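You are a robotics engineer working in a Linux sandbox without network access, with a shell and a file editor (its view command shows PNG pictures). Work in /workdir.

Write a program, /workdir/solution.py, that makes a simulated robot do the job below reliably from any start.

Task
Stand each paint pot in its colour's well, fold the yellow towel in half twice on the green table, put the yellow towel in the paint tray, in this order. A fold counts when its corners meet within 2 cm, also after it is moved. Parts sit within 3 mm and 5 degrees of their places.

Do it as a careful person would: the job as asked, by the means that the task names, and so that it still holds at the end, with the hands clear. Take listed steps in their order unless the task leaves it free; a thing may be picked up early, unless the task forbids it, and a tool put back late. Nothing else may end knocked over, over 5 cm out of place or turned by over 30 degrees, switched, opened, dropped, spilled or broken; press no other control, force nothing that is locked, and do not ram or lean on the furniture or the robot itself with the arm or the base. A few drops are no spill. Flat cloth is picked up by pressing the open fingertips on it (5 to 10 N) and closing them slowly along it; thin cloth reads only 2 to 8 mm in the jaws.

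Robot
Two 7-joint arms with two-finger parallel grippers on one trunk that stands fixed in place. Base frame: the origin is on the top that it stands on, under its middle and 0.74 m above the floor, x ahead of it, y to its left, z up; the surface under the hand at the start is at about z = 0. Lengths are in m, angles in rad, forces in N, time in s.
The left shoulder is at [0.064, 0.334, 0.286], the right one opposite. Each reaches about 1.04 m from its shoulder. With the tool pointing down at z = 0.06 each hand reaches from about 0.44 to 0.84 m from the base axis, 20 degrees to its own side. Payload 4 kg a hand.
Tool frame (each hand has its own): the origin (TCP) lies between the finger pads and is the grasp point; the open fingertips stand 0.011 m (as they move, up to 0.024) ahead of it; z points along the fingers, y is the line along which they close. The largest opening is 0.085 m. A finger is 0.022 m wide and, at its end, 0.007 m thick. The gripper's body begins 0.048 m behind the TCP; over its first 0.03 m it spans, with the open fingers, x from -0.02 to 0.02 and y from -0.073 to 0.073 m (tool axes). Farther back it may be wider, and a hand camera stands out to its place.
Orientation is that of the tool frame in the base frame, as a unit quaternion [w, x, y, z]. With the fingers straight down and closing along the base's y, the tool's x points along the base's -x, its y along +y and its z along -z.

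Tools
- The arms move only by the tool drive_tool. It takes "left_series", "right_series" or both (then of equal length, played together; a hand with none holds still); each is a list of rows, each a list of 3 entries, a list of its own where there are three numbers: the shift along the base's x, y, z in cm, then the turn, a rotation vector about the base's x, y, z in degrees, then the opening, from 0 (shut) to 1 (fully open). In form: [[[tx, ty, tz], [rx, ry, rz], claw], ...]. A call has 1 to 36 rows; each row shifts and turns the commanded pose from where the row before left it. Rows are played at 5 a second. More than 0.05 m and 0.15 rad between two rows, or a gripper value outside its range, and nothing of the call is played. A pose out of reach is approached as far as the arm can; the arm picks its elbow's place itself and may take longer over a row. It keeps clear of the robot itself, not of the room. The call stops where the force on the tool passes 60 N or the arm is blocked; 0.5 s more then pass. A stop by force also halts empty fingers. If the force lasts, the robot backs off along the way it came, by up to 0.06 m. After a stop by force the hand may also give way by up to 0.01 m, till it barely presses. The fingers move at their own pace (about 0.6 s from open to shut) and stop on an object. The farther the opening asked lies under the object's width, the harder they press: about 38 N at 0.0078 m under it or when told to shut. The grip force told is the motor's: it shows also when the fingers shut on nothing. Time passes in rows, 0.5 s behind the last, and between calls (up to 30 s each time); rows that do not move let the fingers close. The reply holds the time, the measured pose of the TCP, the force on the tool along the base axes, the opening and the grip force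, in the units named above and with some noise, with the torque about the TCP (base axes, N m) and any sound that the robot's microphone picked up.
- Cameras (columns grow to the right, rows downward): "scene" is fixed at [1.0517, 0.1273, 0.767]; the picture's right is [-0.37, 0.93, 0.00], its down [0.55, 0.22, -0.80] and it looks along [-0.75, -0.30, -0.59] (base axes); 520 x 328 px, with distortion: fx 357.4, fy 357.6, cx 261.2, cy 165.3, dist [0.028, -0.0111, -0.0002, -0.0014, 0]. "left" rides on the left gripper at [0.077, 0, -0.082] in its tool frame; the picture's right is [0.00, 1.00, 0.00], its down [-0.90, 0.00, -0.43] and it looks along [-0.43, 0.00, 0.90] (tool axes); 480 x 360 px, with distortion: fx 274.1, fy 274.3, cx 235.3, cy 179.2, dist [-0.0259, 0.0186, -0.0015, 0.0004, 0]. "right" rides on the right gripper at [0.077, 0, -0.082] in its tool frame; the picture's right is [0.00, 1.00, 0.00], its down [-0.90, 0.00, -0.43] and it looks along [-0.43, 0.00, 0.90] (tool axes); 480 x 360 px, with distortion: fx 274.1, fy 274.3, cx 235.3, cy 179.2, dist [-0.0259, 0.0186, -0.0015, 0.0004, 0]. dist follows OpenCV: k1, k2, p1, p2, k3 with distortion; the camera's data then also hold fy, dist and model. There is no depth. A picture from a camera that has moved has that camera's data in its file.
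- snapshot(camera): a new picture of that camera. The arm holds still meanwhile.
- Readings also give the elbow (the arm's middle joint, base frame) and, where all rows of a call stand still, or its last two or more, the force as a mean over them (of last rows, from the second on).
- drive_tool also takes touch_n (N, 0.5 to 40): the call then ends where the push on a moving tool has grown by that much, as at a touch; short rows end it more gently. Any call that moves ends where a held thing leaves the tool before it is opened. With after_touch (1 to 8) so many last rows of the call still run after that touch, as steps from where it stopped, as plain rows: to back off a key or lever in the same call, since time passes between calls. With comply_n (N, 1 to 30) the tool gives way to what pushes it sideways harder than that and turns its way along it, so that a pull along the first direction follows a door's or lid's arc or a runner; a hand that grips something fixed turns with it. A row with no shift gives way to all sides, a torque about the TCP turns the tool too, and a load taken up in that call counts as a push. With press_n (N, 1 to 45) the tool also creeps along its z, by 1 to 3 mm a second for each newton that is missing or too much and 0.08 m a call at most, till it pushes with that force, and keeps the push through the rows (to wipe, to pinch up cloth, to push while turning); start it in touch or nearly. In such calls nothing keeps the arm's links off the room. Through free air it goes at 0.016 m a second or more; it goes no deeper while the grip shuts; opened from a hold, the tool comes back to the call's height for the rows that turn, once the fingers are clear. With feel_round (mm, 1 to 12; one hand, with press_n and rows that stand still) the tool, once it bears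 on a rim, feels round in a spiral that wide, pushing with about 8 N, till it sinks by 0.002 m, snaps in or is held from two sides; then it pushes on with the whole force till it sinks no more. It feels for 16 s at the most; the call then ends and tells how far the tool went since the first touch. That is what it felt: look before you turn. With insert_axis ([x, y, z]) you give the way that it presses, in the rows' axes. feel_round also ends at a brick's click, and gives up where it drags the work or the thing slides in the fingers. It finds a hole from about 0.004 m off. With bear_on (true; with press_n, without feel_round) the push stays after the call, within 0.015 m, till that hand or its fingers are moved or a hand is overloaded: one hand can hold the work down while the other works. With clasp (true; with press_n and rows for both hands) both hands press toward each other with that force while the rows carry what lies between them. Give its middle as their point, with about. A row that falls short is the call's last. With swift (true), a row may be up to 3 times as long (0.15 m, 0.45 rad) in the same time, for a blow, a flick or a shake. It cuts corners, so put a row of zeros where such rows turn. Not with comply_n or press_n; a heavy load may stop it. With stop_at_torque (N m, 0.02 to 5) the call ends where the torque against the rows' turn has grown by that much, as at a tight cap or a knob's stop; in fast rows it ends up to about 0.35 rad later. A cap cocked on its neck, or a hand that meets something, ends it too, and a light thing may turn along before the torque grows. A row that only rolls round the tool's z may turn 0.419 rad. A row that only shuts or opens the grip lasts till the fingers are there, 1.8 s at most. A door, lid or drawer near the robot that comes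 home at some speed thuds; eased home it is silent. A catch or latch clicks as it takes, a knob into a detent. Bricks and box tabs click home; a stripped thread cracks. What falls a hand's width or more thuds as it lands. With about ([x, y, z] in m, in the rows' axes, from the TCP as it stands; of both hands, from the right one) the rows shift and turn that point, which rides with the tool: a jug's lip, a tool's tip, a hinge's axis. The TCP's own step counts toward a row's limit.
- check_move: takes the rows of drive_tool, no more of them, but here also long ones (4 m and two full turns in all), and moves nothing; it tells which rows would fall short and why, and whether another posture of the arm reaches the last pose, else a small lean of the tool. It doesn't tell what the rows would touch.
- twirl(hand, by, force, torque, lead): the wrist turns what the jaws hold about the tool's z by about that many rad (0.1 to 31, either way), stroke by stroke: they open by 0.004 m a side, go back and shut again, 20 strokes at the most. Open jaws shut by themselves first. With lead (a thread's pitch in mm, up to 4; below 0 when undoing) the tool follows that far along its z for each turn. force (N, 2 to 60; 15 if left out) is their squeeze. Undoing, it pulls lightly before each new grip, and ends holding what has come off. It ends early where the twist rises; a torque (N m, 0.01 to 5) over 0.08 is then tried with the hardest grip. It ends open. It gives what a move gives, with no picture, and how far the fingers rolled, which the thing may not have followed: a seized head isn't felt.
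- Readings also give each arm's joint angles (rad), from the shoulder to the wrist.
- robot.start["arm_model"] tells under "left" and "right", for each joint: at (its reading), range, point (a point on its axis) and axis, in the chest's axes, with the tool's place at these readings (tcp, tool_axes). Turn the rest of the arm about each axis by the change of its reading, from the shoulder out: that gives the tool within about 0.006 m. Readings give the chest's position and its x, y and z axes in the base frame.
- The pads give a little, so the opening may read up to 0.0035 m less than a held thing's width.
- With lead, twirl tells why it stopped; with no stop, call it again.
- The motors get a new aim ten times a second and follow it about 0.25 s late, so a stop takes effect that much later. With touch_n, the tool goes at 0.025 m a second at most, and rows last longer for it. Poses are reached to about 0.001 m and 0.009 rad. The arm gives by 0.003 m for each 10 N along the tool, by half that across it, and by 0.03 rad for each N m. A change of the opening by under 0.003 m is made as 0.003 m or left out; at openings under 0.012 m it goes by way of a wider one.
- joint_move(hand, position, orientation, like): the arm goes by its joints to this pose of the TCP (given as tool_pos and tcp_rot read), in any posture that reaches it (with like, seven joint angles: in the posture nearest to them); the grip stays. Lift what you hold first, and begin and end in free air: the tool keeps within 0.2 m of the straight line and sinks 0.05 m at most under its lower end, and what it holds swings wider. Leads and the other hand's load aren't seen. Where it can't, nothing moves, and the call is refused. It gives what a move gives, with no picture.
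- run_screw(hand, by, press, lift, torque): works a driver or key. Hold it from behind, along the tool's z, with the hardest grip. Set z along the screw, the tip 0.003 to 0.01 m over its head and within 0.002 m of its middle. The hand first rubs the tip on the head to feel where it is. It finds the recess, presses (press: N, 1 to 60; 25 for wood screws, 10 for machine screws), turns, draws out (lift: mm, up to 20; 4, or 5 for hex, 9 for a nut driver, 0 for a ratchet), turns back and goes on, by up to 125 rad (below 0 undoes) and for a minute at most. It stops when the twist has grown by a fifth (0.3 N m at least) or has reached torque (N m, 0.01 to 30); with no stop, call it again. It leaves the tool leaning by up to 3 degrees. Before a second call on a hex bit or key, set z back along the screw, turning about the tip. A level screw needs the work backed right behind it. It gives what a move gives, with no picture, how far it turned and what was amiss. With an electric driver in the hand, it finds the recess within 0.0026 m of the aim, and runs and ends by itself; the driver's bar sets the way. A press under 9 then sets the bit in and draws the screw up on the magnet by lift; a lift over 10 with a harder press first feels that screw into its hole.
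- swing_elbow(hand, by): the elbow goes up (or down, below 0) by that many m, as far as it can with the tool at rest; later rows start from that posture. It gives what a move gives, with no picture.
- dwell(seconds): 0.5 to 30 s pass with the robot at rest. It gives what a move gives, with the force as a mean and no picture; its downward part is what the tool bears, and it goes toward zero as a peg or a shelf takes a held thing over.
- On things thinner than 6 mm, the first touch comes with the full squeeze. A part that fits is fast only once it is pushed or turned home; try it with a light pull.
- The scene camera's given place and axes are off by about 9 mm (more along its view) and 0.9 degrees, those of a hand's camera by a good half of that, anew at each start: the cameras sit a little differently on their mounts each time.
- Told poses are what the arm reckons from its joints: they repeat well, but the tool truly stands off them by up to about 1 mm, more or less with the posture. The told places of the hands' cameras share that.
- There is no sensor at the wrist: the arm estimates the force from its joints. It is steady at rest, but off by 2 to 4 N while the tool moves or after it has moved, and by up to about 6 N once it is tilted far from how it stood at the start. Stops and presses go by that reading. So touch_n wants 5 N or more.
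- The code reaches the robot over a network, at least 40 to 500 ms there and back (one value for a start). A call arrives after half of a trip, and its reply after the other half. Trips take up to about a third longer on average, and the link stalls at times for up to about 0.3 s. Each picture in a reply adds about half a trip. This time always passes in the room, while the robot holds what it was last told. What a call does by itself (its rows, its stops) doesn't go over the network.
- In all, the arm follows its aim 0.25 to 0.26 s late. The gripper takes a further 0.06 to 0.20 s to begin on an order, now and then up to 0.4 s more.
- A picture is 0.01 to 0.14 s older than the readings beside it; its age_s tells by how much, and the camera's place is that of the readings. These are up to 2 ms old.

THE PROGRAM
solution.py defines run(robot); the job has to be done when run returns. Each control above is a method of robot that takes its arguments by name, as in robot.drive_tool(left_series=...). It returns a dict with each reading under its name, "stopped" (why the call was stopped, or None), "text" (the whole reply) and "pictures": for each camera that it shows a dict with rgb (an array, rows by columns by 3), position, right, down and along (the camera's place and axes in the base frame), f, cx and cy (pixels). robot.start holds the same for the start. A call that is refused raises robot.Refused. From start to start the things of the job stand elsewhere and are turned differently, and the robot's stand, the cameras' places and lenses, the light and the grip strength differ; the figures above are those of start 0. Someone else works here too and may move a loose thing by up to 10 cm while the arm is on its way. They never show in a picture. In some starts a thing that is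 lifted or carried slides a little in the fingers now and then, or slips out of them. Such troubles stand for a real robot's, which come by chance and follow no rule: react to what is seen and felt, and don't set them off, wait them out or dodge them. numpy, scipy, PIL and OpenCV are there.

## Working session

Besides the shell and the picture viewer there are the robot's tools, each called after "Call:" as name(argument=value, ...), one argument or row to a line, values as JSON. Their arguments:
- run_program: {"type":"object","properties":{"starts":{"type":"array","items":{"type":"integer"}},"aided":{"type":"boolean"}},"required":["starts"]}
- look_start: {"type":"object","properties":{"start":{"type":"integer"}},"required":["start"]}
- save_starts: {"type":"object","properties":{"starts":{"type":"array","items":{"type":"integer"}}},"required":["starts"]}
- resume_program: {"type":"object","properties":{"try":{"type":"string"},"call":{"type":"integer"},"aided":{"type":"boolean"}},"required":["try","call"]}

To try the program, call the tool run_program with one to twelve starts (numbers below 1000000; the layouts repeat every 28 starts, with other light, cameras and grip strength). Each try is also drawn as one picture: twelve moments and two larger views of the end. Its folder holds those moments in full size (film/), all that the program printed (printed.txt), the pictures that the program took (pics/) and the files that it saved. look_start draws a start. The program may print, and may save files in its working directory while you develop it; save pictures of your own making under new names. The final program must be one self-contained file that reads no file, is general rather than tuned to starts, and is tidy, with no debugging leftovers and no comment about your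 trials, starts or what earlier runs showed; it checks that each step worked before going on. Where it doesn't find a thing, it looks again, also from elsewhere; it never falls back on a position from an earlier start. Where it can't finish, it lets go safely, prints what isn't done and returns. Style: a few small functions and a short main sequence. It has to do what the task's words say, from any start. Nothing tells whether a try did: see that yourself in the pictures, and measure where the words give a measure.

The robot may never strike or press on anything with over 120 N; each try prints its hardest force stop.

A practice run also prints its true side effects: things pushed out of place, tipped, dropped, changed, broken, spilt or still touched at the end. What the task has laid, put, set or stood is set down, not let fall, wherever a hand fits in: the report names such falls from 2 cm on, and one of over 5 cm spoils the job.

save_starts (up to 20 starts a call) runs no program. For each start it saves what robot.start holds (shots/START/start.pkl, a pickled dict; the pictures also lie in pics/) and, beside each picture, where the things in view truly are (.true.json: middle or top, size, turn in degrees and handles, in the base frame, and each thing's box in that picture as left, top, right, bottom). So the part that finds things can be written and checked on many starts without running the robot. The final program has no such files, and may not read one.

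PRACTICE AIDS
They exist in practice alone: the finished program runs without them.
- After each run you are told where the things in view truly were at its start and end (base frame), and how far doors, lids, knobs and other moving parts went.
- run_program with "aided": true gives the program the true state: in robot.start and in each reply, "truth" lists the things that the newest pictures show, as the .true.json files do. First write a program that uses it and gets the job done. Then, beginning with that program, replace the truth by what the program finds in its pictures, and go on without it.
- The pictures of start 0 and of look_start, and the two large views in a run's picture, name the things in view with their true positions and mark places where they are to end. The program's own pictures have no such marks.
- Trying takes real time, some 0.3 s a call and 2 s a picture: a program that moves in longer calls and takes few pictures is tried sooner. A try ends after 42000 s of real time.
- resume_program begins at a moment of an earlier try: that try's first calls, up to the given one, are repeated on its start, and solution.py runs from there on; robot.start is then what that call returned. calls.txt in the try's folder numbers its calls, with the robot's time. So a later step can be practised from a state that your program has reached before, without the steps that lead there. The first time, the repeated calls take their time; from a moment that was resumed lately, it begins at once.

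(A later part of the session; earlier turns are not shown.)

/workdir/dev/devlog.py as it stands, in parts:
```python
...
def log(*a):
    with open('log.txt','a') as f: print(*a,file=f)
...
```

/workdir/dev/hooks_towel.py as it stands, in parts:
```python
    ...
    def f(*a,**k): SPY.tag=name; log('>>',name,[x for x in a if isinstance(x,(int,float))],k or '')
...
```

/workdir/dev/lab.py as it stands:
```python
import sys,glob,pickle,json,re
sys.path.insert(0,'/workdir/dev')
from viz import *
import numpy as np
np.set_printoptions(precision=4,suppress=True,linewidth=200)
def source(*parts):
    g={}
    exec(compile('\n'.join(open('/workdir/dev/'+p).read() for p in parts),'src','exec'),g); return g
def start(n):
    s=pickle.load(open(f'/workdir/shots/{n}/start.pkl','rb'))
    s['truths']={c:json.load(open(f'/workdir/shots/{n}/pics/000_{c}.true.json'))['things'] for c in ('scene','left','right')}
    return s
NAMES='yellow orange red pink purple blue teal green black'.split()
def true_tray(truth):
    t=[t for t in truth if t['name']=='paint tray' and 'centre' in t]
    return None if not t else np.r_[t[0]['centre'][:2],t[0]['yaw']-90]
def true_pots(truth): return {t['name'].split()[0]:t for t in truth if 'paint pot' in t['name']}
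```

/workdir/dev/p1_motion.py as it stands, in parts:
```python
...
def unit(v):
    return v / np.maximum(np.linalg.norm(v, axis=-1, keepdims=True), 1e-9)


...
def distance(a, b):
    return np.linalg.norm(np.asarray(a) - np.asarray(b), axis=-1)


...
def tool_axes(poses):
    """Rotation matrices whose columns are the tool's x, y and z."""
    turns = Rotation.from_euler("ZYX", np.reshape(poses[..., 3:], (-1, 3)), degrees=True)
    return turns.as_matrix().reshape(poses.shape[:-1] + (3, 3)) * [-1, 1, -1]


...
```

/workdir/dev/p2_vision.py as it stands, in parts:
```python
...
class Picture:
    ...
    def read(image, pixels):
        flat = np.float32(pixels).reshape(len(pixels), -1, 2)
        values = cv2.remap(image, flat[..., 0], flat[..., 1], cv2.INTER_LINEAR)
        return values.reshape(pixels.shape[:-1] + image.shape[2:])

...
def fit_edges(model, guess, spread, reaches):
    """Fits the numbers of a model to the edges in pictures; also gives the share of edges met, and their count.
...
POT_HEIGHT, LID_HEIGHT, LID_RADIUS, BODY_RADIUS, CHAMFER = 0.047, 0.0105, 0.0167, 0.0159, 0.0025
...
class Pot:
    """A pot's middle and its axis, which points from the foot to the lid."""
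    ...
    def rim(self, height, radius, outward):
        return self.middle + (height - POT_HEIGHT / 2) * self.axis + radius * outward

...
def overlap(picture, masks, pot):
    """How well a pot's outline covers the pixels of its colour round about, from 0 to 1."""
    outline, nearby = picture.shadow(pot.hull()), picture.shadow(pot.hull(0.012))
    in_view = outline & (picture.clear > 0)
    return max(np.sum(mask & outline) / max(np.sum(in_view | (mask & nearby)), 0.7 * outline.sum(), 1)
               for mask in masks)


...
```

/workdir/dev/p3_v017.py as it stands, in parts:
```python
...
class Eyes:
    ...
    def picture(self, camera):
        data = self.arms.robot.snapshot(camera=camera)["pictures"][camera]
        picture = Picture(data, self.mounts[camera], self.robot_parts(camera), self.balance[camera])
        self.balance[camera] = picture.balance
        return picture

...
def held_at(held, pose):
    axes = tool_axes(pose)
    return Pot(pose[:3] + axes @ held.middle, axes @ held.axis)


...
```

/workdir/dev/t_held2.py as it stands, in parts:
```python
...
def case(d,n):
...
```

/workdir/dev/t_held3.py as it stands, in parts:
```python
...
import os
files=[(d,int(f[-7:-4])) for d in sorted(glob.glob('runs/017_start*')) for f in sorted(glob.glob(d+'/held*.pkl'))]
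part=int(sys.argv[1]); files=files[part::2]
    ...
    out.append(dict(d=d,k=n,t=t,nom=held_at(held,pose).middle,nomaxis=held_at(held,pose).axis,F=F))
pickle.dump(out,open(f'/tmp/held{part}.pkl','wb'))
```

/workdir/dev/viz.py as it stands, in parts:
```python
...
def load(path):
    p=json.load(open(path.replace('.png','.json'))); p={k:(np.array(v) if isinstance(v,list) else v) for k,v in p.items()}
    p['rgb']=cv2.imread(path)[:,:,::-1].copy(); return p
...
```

```bash
cd /workdir; for s in 29 61; do echo == $s; grep -E "^(MOVED|LOWER|TRAY|SEATED|CAL|SEARCH|INSPECT|HELD)|edges 15|left the tool" runs/017_start$s/log.txt | cut -c1-150 | sed 's/  */ /g' | awk 'NR>0' | head -150 | tail -120 | awk '{print substr($0,1,120)}' | head -75; done
```

```text
== 29
 edges 15 [ 0.2863 0.11 -0.1215] share 0.97 2025
 edges 15 [ 0.2482 0.1101 -0.0799] share 0.88 1943
 edges 15 [ 0.3243 0.11 -0.0984] share 0.86 1989
CAL tray [ 0.2863 0.11 -0.1215] table [ 0.1615 -0.2098 0.0222] front [ 0.2159 -0.3193] mounts [-0.0014 0.0012 0.0016 -0.
SEARCH black None
HELD [0.0005 0. 0.0285] [ 0.0008 0. -1. ] -> [ 0.0012 -0.0004 0.0029] [-0.0027 0. -0. ]
TRAY True [ 0.2872 0.1096 -0.2024]
LOWER True [ 0.1332 0.0087 0.0599 179.8785 -0.1142 0. ] [ 0.0006 -0. 0.0004 -0.1077 -0.0004 0.0002]
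TRAY True [ 0.287 0.1095 -0.2382]
SEATED [0] True [0]
MOVED black True [0.134 0.008 0.029 0. ] t=96
HELD [0.0005 0. 0.0292] [ 0. 0. -1.] -> [ 0.0003 -0.0002 0.0028] [ 0.01 -0. 0.0001]
TRAY True [ 0.2868 0.1096 -0.2243]
LOWER False [ 0.1713 0.0088 0.0605 179.7618 0.5735 0. ] [-0.0004 -0.0007 0.0084 0.0095 -0.1149 0.1137]
HELD [ 0.0008 -0.0002 0.032 ] [ 0.01 -0. -0.9999] -> [-0.0021 -0.0001 0.0054] [ 0.2721 -0. 0.0406]
TRAY True [0.2855 0.1073 0.179 ]
LOWER False [ 0.1625 0.0056 0.0647 179.7618 16.3847 0. ] [-0.0008 0.0007 0.0211 -0.2344 -0.1734 -0.0673]
HELD [-0.0013 -0.0004 0.0374] [ 0.2821 -0. -0.9594] -> [ 0.0003 -0.0004 -0.0016] [ 0.0119 -0. 0.0036]
TRAY True [0.2854 0.1059 0.2144]
LOWER False [ 0.1622 0.0038 0.063 179.7618 17.0986 0. ] [ 0.0004 0.0008 0.0227 -0.2182 0.0368 0.0471]
[59] t=157.5 r=610 R 26 [0.4732, -0.253, 0.1145] F [-0.8, -0.1, -0.4] gap 0.0255 q [0.4, 0.5, 0.2, 2.0, -0.0, 0.6, -0.7]
 edges 15 [0.2855 0.1019 1.8913] share 0.98 1897
 edges 15 [0.2475 0.1006 1.921 ] share 0.88 1845
 edges 15 [0.3235 0.1032 1.8857] share 0.85 1882
CAL tray [0.2855 0.1019 1.8913] table [ 0.1619 -0.2098 0.114 ] front [ 0.206 -0.318] mounts [-0.0013 0.0019 0.0013 -0.00
SEARCH green [ 0.4734 -0.2527]
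INSPECT green [ 0.4734 -0.2527] (array([ 0.4934, -0.2144, 0.0162]), array([ 0.8799, -0.4751, -0.0087])) true [ 0.493 -0.
MOVED green False [ 0.493 -0.215 0.016 90. ] t=235
HELD [-0.013 0. 0.023] [ 0.8653 0. -0.5013] -> [-0.0023 -0.0004 0.0002] [ 0.0071 -0. 0.0124]
LOWER True [ 0.408 -0.0971 0.0481 105. 60.7334 0. ] [-0.0004 0.0001 -0.0005 -0.3525 0.1309 -0.2562]
MOVED green True [ 0.411 -0.11 0.024 0. ] t=262
HELD [-0. 0. 0.0287] [ 0.0023 0. -1. ] -> [-0.0006 -0.0003 -0. ] [ 0.0028 0. -0. ]
TRAY True [0.2861 0.1018 1.7896]
LOWER True [ 0.1757 -0.003 0.0572 181.8913 0.2923 0. ] [ 0.0004 0.0001 -0.0001 0.1724 0.2763 0.2394]
TRAY True [0.2863 0.1017 1.7852]
SEATED [1] True [0, 1]
MOVED green True [ 0.175 -0.003 0.029 0. ] t=284
HELD [0.0033 0. 0.0286] [-0.2112 0. -0.9774] -> [0.0008 0.0002 0.0001] [-0.009 -0. 0.002]
TRAY True [0.2861 0.1016 1.7945]
LOWER True [ 0.2156 -0.0014 0.0574 181.7852 -12.7244 0. ] [-0.0006 -0.0001 0.0043 -0.0603 -0.0198 0.0379]
TRAY True [0.2861 0.1017 1.7734]
SEATED [2] True [0, 1, 2]
MOVED teal True [ 0.212 -0.002 0.029 0. ] t=310
HELD [-0.0034 0. 0.0285] [ 0.203 0. -0.9792] -> [ 0.0006 -0.0003 -0.0004] [ 0.0122 -0. 0.0026]
TRAY True [0.2856 0.1018 2.0206]
LOWER True [ 0.2479 -0.0008 0.0566 181.7734 12.4266 0. ] [ 0.0006 0. 0.0002 0.0675 -0.1381 -0.0324]
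TRAY True [0.2855 0.1019 1.9526]
SEATED [3] True [0, 1, 2, 3]
MOVED blue True [ 0.25 -0.001 0.029 0. ] t=343
HELD [0.0001 0. 0.0282] [ 0.0018 0. -1. ] -> [-0.0006 -0.0006 0.0013] [ 0.246 -0. 0.0312]
TRAY True [0.2859 0.1017 1.8037]
LOWER False [ 0.2822 -0.0001 0.0572 181.9526 14.3519 0. ] [ 0.0001 0.0007 0.0221 -0.3537 0.1275 -0.1434]
HELD [-0.0005 -0.0006 0.0295] [ 0.2479 -0. -0.9688] -> [ 0.0001 0.0003 -0.0001] [-0.0006 0. -0.0002]
TRAY True [0.2858 0.1018 1.8042]
LOWER False [ 0.2821 0.0003 0.0571 181.9526 14.3166 0. ] [ 0.0001 0.0001 0.022 0.1009 0.0507 -0.2032]
HELD [-0.0004 -0.0004 0.0294] [ 0.2473 0. -0.9689] -> [ 0.0011 -0. -0.0009] [0.0128 0. 0.0033]
TRAY True [0.2915 0.0977 2.0072]
LOWER False [ 0.2869 -0.0039 0.0558 181.9526 15.0727 0. ] [ 0.0005 0.0003 0.0231 -0.2496 0.2184 -0.2339]
LOWER True [ 0.4463 -0.7195 0.0517 134.9717 0.1058 -0.0439] [0.0007 0.0002 0.0045 0.2555 0.511 0.0376]
 edges 15 [0.2965 0.094 2.4132] share 0.97 1520
 edges 15 [0.2585 0.0924 2.4314] share 0.83 1516
 edges 15 [0.3345 0.0957 2.4327] share 0.80 1448
CAL tray [0.2965 0.094 2.4132] table [ 0.1621 -0.2098 0.1736] front [ 0.1927 -0.3112] mounts [-0.0016 0.0022 0.0011 -0.0
SEARCH purple [ 0.446 -0.7192]
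INSPECT purple [ 0.446 -0.7192] (array([ 0.4466, -0.7176, 0.0233]), array([-0.0377, 0.0102, 0.9992])) true [ 0.445 -0.71
MOVED purple False [ 0.445 -0.718 0.024 0. ] t=477
HELD [-0.0009 0. 0.0285] [ 0.0401 0. -0.9992] -> [ 0.0008 -0.0007 -0.0032] [ 0.2285 -0. 0.0359]
TRAY True [0.2968 0.0941 2.3942]
LOWER False [ 0.2944 -0.0077 0.0529 182.4132 15.5827 0. ] [ 0.0004 0.0005 0.0226 0.0115 -0.408 -0.0239]
HELD [-0.0001 -0.0007 0.0253] [ 0.2686 -0. -0.9632] -> [0.0003 0.0005 0.0005] [-0.0043 0. -0.0012]
TRAY True [0.297 0.094 2.4037]
LOWER False [ 0.2943 -0.0074 0.0534 182.4132 15.3294 0. ] [ 0.0005 0.0003 0.0219 -0.1698 0.3085 -0.5013]
HELD [ 0.0002 -0.0002 0.0258] [ 0.2644 -0. -0.9644] -> [-0.0033 0.0001 0.0003] [ 0.1157 -0. 0.0395]
TRAY True [0.3031 0.0897 1.4994]
LOWER False [ 0.2987 -0.0117 0.0539 182.4132 22.3361 0. ] [-0.0002 0.0003 0.0211 -0.0745 0.3962 0.0025]
== 61
TRAY True [ 0.2865 0.1088 -0.0421]
LOWER False [ 0.1287 0.0091 0.0551 179.9847 15.3129 0. ] [-0.0005 0.0001 0.0205 -0.3221 0.3156 0.0693]
HELD [-0.0015 0.0012 0.0272] [ 0.2641 0. -0.9645] -> [-0.0004 0.0002 0.0003] [-0.0057 -0. -0.0015]
TRAY True [ 0.2863 0.1088 -0.0003]
LOWER False [ 0.1291 0.0092 0.0556 179.9847 14.9746 0. ] [-0.0001 0.0001 0.0204 -0.22 -0.0278 -0.0309]
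HELD [-0.002 0.0014 0.0275] [ 0.2584 -0. -0.966 ] -> [-0.0003 -0.0004 0.0006] [-0.0093 -0. -0.0024]
TRAY False [ 0.2863 0.1088 -0.0003]
LOWER True [ 0.3717 -0.4402 0.0523 164.9393 0.4546 -0.0601] [-0.0007 -0.0004 0.0002 0.1304 0.2714 0.3115]
 edges 15 [0.2923 0.1072 0.9117] share 0.97 1998
 edges 15 [0.2542 0.1065 0.9613] share 0.87 1897
 edges 15 [0.3303 0.1078 0.938 ] share 0.85 1985
CAL tray [0.2923 0.1072 0.9117] table [ 0.1617 -0.2 -0.0659] front [ 0.2044 -0.3109] mounts [ 0.002 -0.0012 0.0023 -0.00
SEARCH black [ 0.3716 -0.4404]
INSPECT black [ 0.3716 -0.4404] (array([ 0.3741, -0.4418, 0.0228]), array([-0.095 , -0.0139, 0.9954])) true [ 0.372 -0.4
MOVED black False [ 0.372 -0.441 0.024 0. ] t=184
HELD [-0.0005 0. 0.0287] [-0.0141 0. -0.9999] -> [ 0.0002 0.0011 -0.0031] [0.2038 0. 0.018 ]
TRAY True [0.292 0.1067 0.913 ]
LOWER False [ 0.1371 0.0043 0.0538 180.9117 10.9313 0. ] [-0.0004 0.0006 0.0143 0.2396 0.2047 -0.0029]
HELD [-0.0004 0.0011 0.0257] [ 0.1896 0. -0.9819] -> [-0.0014 -0.0002 0.0006] [ 0.0273 -0. 0.0057]
TRAY True [0.2934 0.1075 0.9315]
LOWER False [ 0.139 0.0049 0.0545 180.9117 12.5295 0. ] [-0.0004 -0. 0.0215 0.0355 0.3262 0.222 ]
HELD [-0.0017 0.001 0.0263] [ 0.2169 0. -0.9762] -> [ 0.0014 -0. -0.0006] [-0.0374 0. -0.0076]
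TRAY True [0.296 0.1074 1.2546]
LOWER False [ 0.1419 0.0039 0.0538 180.9117 10.3443 0. ] [ 0.0001 0.0011 0.0143 0.2476 -0.3611 0.1013]
TRAY True [0.2977 0.1092 0.7734]
SEATED [0] True [0]
MOVED black True [0.148 0.007 0.029 0. ] t=237
HELD [0.0029 0. 0.0288] [-0.2017 0. -0.9794] -> [-0.0004 0.0009 0.0006] [ 0.0046 0. -0.0009]
TRAY True [0.2982 0.1092 0.719 ]
LOWER True [ 0.1888 0.0077 0.0579 180.7734 -11.3684 0. ] [-0.0001 -0.0003 -0.0007 -0.0987 -0.1107 0.1625]
TRAY True [0.2981 0.1087 0.689 ]
SEATED [1] True [0, 1]
MOVED green True [0.184 0.007 0.029 0. ] t=260
HELD [-0.0041 0. 0.0274] [ 0.2131 0. -0.977 ] -> [-0.0023 0.0005 -0.003 ] [ 0.2658 -0. 0.0992]
TRAY True [0.2983 0.1091 0.7417]
LOWER False [ 0.2175 0.0076 0.053 180.689 28.6143 0. ] [-0. 0.0007 0.0217 0.132 0.0975 -0.0264]
HELD [-0.0064 0.0005 0.0244] [ 0.4789 -0. -0.8779] -> [-0.0004 0.0004 0.0003] [-0.0033 -0. -0.0018]
TRAY True [0.298 0.109 0.7127]
LOWER False [ 0.2175 0.0079 0.0535 180.689 28.3994 0. ] [-0.0004 0. 0.0211 0.164 0.2005 0.0992]
TRAY True [0.3018 0.1076 1.4695]
SEATED [2] True [0, 1, 2]
MOVED teal True [0.228 0.005 0.029 0. ] t=312
HELD [0.0004 0. 0.0284] [-0.0025 0. -1. ] -> [-0.0014 0.001 -0.0004] [ 0.0095 -0. 0. ]
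TRAY True [0.3007 0.1078 1.5628]
LOWER True [ 0.2662 0.0068 0.0565 181.4695 0.4033 0. ] [ 0. -0. 0.0003 0.3643 0.0531 0.1219]
TRAY True [0.3011 0.1073 1.5111]
SEATED [3] True [0, 1, 2, 3]
MOVED blue True [0.265 0.006 0.029 0. ] t=342
SEARCH purple None
HELD [-0.0002 0. 0.028 ] [-0.003 0. -1. ] -> [ 0.0011 0.0009 -0.0035] [0.1857 0. 0.0168]
TRAY True [0.301 0.1077 1.5183]
LOWER False [ 0.2982 0.0076 0.0524 181.5111 10.5299 0. ] [-0.0005 0.0003 0.0136 -0.0135 -0.0894 0.0218]
HELD [0.001 0.0009 0.0245] [ 0.1827 0. -0.9832] -> [-0.0013 0.0004 0.0011] [ 0.0404 -0. 0.0084]
TRAY True [0.3018 0.108 1.5736]
LOWER False [ 0.2992 0.0082 0.0536 181.5111 12.8941 0. ] [ 0.0003 -0.0002 0.0217 -0.2398 -0.0369 0.028 ]
HELD [-0.0003 0.0013 0.0257] [ 0.2231 -0. -0.9748] -> [ 0.0004 0.0002 -0.0008] [0.0084 0. 0.002 ]
TRAY True [0.3059 0.1018 1.0883]
LOWER False [ 0.302 0.0021 0.0527 181.5111 13.3857 0. ] [-0.0008 -0.0002 0.0213 0.2029 0.1699 -0.1425]
LOWER True [ 0.4502 -0.5915 0.0515 150.3441 -0.1694 -0.1922] [ 0.0003 -0.0006 0.0004 -0.2513 0.1914 -0.1696]
 edges 15 [0.4206 0.1045 1.1083] share 0.53 1271
 edges 15 [0.3825 0.1038 1.1557] share 0.64 1354
 edges 15 [0.4584 0.1051 1.2117] share 0.37 1166
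CAL tray [0.3825 0.1038 1.1557] table [ 0.1617 -0.2 -0.1086] front [ 0.113 -0.3067] mounts [ 0.0015 -0.0014 0.0026 0. 0.
SEARCH purple [ 0.4499 -0.5915]
INSPECT purple [ 0.4499 -0.5915] (array([ 0.4494, -0.5922, 0.0225]), array([-0.032 , -0.0019, 0.9995])) true [ 0.449 -0.
MOVED purple False [ 0.449 -0.591 0.024 0. ] t=473
HELD [-0.0003 0. 0.0277] [ 0.0301 0. -0.9995] -> [-0.0024 0.0006 -0.0016] [ 0.2515 -0. 0.04 ]
TRAY True [0.3818 0.1039 1.369 ]
LOWER False [ 0.3795 0.0034 0.0543 181.1557 16.3573 0. ] [-0.0001 0.0004 0.0208 0.0267 0.1928 0.172 ]
HELD [-0.0027 0.0006 0.026 ] [ 0.2816 -0. -0.9595] -> [ 0.0007 0.0003 -0.0001] [0.0023 0. 0.0007]
TRAY True [0.3825 0.1033 1.3531]
LOWER False [ 0.3794 0.0032 0.0539 181.1557 16.4936 0. ] [-0.0001 -0.0003 0.0214 -0.1603 0.0608 -0.3182]
HELD [-0.002 0.0009 0.0259] [ 0.2839 0. -0.9589] -> [-0.0001 -0.0001 -0.0002] [-0.0039 0. -0.0011]
TRAY True [0.3863 0.0998 0.9704]
LOWER False [ 0.3828 -0.0004 0.0538 181.1557 16.2633 0. ] [-0.0011 0.0006 0.0207 0.112 0.4189 -0.0459]
```

```bash
cd /workdir
cat > dev/t_held4.py <<'E'
import t_held2
from t_held2 import *
files=[]
for d in sorted(glob.glob('runs/017_start*')):
    L=open(d+'/log.txt').read().split('\n'); n=0; first=None
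    for l in L:
        if l.startswith('[') and 'snap' in l: n=int(l[1:l.index(']')])
        if l.startswith('HELD'):
            first=first or n; files.append((d,n,first))
        if l.startswith('MOVED'): first=None
part=int(sys.argv[1]); files=files[part::2]
def edges(self,picture,ratio,occl):
    ring, eye = self.ring(36), picture.position - self.middle
    above, level = eye @ self.axis, np.cross(np.cross(self.axis, eye), self.axis)
    side_on, lean = abs(above) < ratio * np.linalg.norm(level), BODY_RADIUS / max(np.linalg.norm(level), 0.02)
    near_side = (ring @ eye > LID_RADIUS) & side_on
    grazed = [lean * unit(level) + way * np.sqrt(1 - lean ** 2) * np.cross(self.axis, unit(level)) for way in (1, -1)]
    sides = [self.rim(height, BODY_RADIUS if height < 0.035 else LID_RADIUS, outward)
             for outward in grazed for height in (*np.linspace(0.005, 0.029, 7), 0.04, 0.042, 0.044)]
    points = np.vstack([self.rim(POT_HEIGHT, LID_RADIUS, ring), self.rim(POT_HEIGHT - LID_HEIGHT, LID_RADIUS, ring),
                        self.rim(CHAMFER, BODY_RADIUS, ring), sides])
    facing = np.r_[near_side | (above > POT_HEIGHT / 2), near_side, near_side | (above < -POT_HEIGHT / 2), np.full(len(sides), side_on)]
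    tangents = np.vstack([np.cross(self.axis, ring)] * 3 + [np.tile(self.axis, (len(sides), 1))])
    return picture, points, tangents, facing
def fit(view,held,pose,guess,spread,play,ratio):
    lid=held.rim(POT_HEIGHT-LID_HEIGHT/2,0,0)
    def slid(n):
        turn=Rotation.from_rotvec([n[4],n[3],0]).as_matrix(); return held_at(Pot(lid+turn@(held.middle-lid)+n[:3],turn@held.axis),pose)
    scale=view[0].focal[0]/distance(slid(np.array(guess)).middle,view[0].position)
    n,share,count=fit_edges(lambda v:[edges(slid(v),view[0],ratio,0)],guess,np.array(spread),np.maximum(np.array([play,.003,.001])*scale,2))
    return dict(n=n,share=share,count=count,ov=overlap(*view,slid(n)),mid=slid(n).middle,axis=slid(n).axis)
out=[]
for d,n,first in files:
    p,M,_,pose,t=case(d,n); held=Pot(*pickle.load(open(f'{d}/held{first:03d}.pkl','rb'))['held']); down=-tool_axes(pose)[2]
    F=[fit((p,M),held,pose,np.zeros(5),[.0007]*3+[.01,.01],.002,6)]
    F+=[fit((p,M),held,pose,np.r_[drop*down,turn,0],[.002,.001,.003,.08,.04],.003,6) for drop in (0,.004,.008,-.004) for turn in (0,-.2,.2)]
    out.append(dict(d=d,k=n,first=first,t=t,nom=held_at(held,pose).middle,nomaxis=held_at(held,pose).axis,F=F,against=np.degrees(np.arctan2(held.axis[0],-held.axis[2]))))
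pickle.dump(out,open(f'/tmp/held{part}.pkl','wb'))
E
time (OMP_NUM_THREADS=1 python3 dev/t_held4.py 0 & OMP_NUM_THREADS=1 python3 dev/t_held4.py 1; wait)
cat > /tmp/e.py <<'E'
import pickle,numpy as np
np.set_printoptions(precision=1,suppress=True,linewidth=200)
O=sorted(pickle.load(open('/tmp/held0.pkl','rb'))+pickle.load(open('/tmp/held1.pkl','rb')),key=lambda o:(o['d'],o['k']))
tilt=lambda a:np.degrees(np.arccos(min(a[2],1)))
print(len(O))
def err(f,o): return np.linalg.norm((1000*(f['mid']-o['t']['centre']))[:2]), abs(1000*(f['mid']-o['t']['centre']))[2], abs(tilt(f['axis'])-o['t']['tilt'])
for name,sc in (('met',lambda f:f['share']*f['count']),('met*ov',lambda f:f['share']*f['count']*f['ov']),('share*ov',lambda f:f['share']*f['ov']),('net',lambda f:(2*f['share']-1)*f['count']*f['ov'])):
  for th in (0,1.0,1.05,1.1,1.2):
    E=[]
    for o in O:
        F=o['F']; s=[sc(f) for f in F]; b=int(np.argmax(s[1:]))+1
        E.append(err(F[b] if s[b]>th*s[0] else F[0],o)+(o['k']==o['first'],))
    E=np.array(E); f=E[:,3]>0
    print(name,th,'first n',f.sum(),'xy',np.percentile(E[f,0],[50,90,100]),'z',np.percentile(E[f,1],[90,100]),'tilt',np.percentile(E[f,2],[50,90,100]),(E[f,2]>4).sum(),'| retry xy',np.percentile(E[~f,0],[50,90,100]),'tilt',np.percentile(E[~f,2],[50,90,100]))
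E
python3 /tmp/e.py
```

```text
143
met 0 first n 122 xy [1.  1.6 3.5] z [1.3 5.2] tilt [ 0.5  1.3 20.6] 2 | retry xy [1.1 1.4 1.7] tilt [0.3 0.7 0.9]
met 1.0 first n 122 xy [1.1 1.6 3.5] z [1.3 5.2] tilt [ 0.4  1.2 20.6] 2 | retry xy [1.1 1.4 1.7] tilt [0.3 0.7 0.9]
met 1.05 first n 122 xy [1.1 1.7 3.5] z [1.2 5.2] tilt [ 0.4  0.8 20.6] 2 | retry xy [1.1 1.4 1.7] tilt [0.3 0.6 0.9]
met 1.1 first n 122 xy [1.  1.7 3.5] z [1.1 5.2] tilt [ 0.4  0.7 20.6] 2 | retry xy [1.1 1.4 1.7] tilt [0.3 0.6 1.3]
met 1.2 first n 122 xy [1.  1.6 3.5] z [0.9 3.2] tilt [ 0.4  0.7 20.6] 2 | retry xy [1.1 1.4 1.7] tilt [0.3 0.7 1.3]
met*ov 0 first n 122 xy [1.  1.6 3.5] z [1.3 5.2] tilt [ 0.5  1.3 20.6] 2 | retry xy [1.1 1.4 1.7] tilt [0.3 0.7 0.9]
met*ov 1.0 first n 122 xy [1.  1.6 3.5] z [1.3 5.2] tilt [ 0.4  1.2 20.6] 2 | retry xy [1.1 1.4 1.7] tilt [0.3 0.7 0.9]
met*ov 1.05 first n 122 xy [1.1 1.6 3.5] z [1.1 5.2] tilt [ 0.4  0.9 20.6] 2 | retry xy [1.1 1.4 1.7] tilt [0.3 0.7 0.9]
met*ov 1.1 first n 122 xy [1.  1.7 3.5] z [1.1 5.2] tilt [ 0.4  0.7 20.6] 2 | retry xy [1.1 1.4 1.7] tilt [0.3 0.6 0.7]
met*ov 1.2 first n 122 xy [1.  1.6 3.5] z [0.9 3.2] tilt [ 0.4  0.7 20.6] 2 | retry xy [1.1 1.4 1.7] tilt [0.3 0.7 1.3]
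share*ov 0 first n 122 xy [1.  1.7 3.1] z [1.3 3.2] tilt [ 0.5  1.4 20.6] 5 | retry xy [1.1 1.4 1.7] tilt [0.3 0.6 0.9]
share*ov 1.0 first n 122 xy [1.1 1.7 3.1] z [1.3 3.2] tilt [ 0.4  1.2 20.6] 5 | retry xy [1.1 1.4 1.7] tilt [0.3 0.6 0.9]
share*ov 1.05 first n 122 xy [1.1 1.7 3.1] z [1.1 3.2] tilt [ 0.4  0.9 20.6] 4 | retry xy [1.1 1.4 1.7] tilt [0.3 0.6 0.9]
share*ov 1.1 first n 122 xy [1.  1.7 3.1] z [1.1 3.2] tilt [ 0.4  0.9 20.6] 4 | retry xy [1.1 1.4 1.7] tilt [0.3 0.6 1.3]
share*ov 1.2 first n 122 xy [1.  1.6 3.1] z [1.  3.2] tilt [ 0.4  0.7 20.6] 2 | retry xy [1.1 1.4 1.7] tilt [0.3 0.6 1.3]
net 0 first n 122 xy [1.  1.6 3.5] z [1.2 5.2] tilt [ 0.5  1.2 20.6] 2 | retry xy [1.1 1.4 1.7] tilt [0.3 0.7 0.9]
net 1.0 first n 122 xy [1.  1.6 3.5] z [1.2 5.2] tilt [ 0.4  1.1 20.6] 2 | retry xy [1.1 1.4 1.7] tilt [0.3 0.7 0.9]
net 1.05 first n 122 xy [1.  1.6 3.5] z [1.2 5.2] tilt [ 0.4  0.9 20.6] 2 | retry xy [1.1 1.4 1.7] tilt [0.3 0.7 0.9]
net 1.1 first n 122 xy [1.  1.6 3.5] z [1.1 5.2] tilt [ 0.4  0.8 20.6] 2 | retry xy [1.1 1.4 1.7] tilt [0.3 0.6 0.9]
net 1.2 first n 122 xy [1.  1.7 3.5] z [1.  5.2] tilt [ 0.4  0.7 20.6] 2 | retry xy [1.1 1.4 1.7] tilt [0.3 0.6 0.7]
real	1m50.054s
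user	3m33.529s
sys	0m1.728s
```

```bash
cd /workdir; wc -l dev/p*.py; cat dev/build.sh
```

```text
   383 dev/p1_motion.py
   310 dev/p1_old.py
   350 dev/p1_old2.py
   326 dev/p2_vision.py
   494 dev/p3_pots.py
   494 dev/p3_v017.py
   466 dev/p4_towel.py
   436 dev/p4_v017.py
    48 dev/p5_main.py
    14 dev/pinchlog.py
  3321 total
cd /workdir/dev; cat p1_motion.py p2_vision.py p3_pots.py p4_towel.py p5_main.py "$@" > ../solution.py
```

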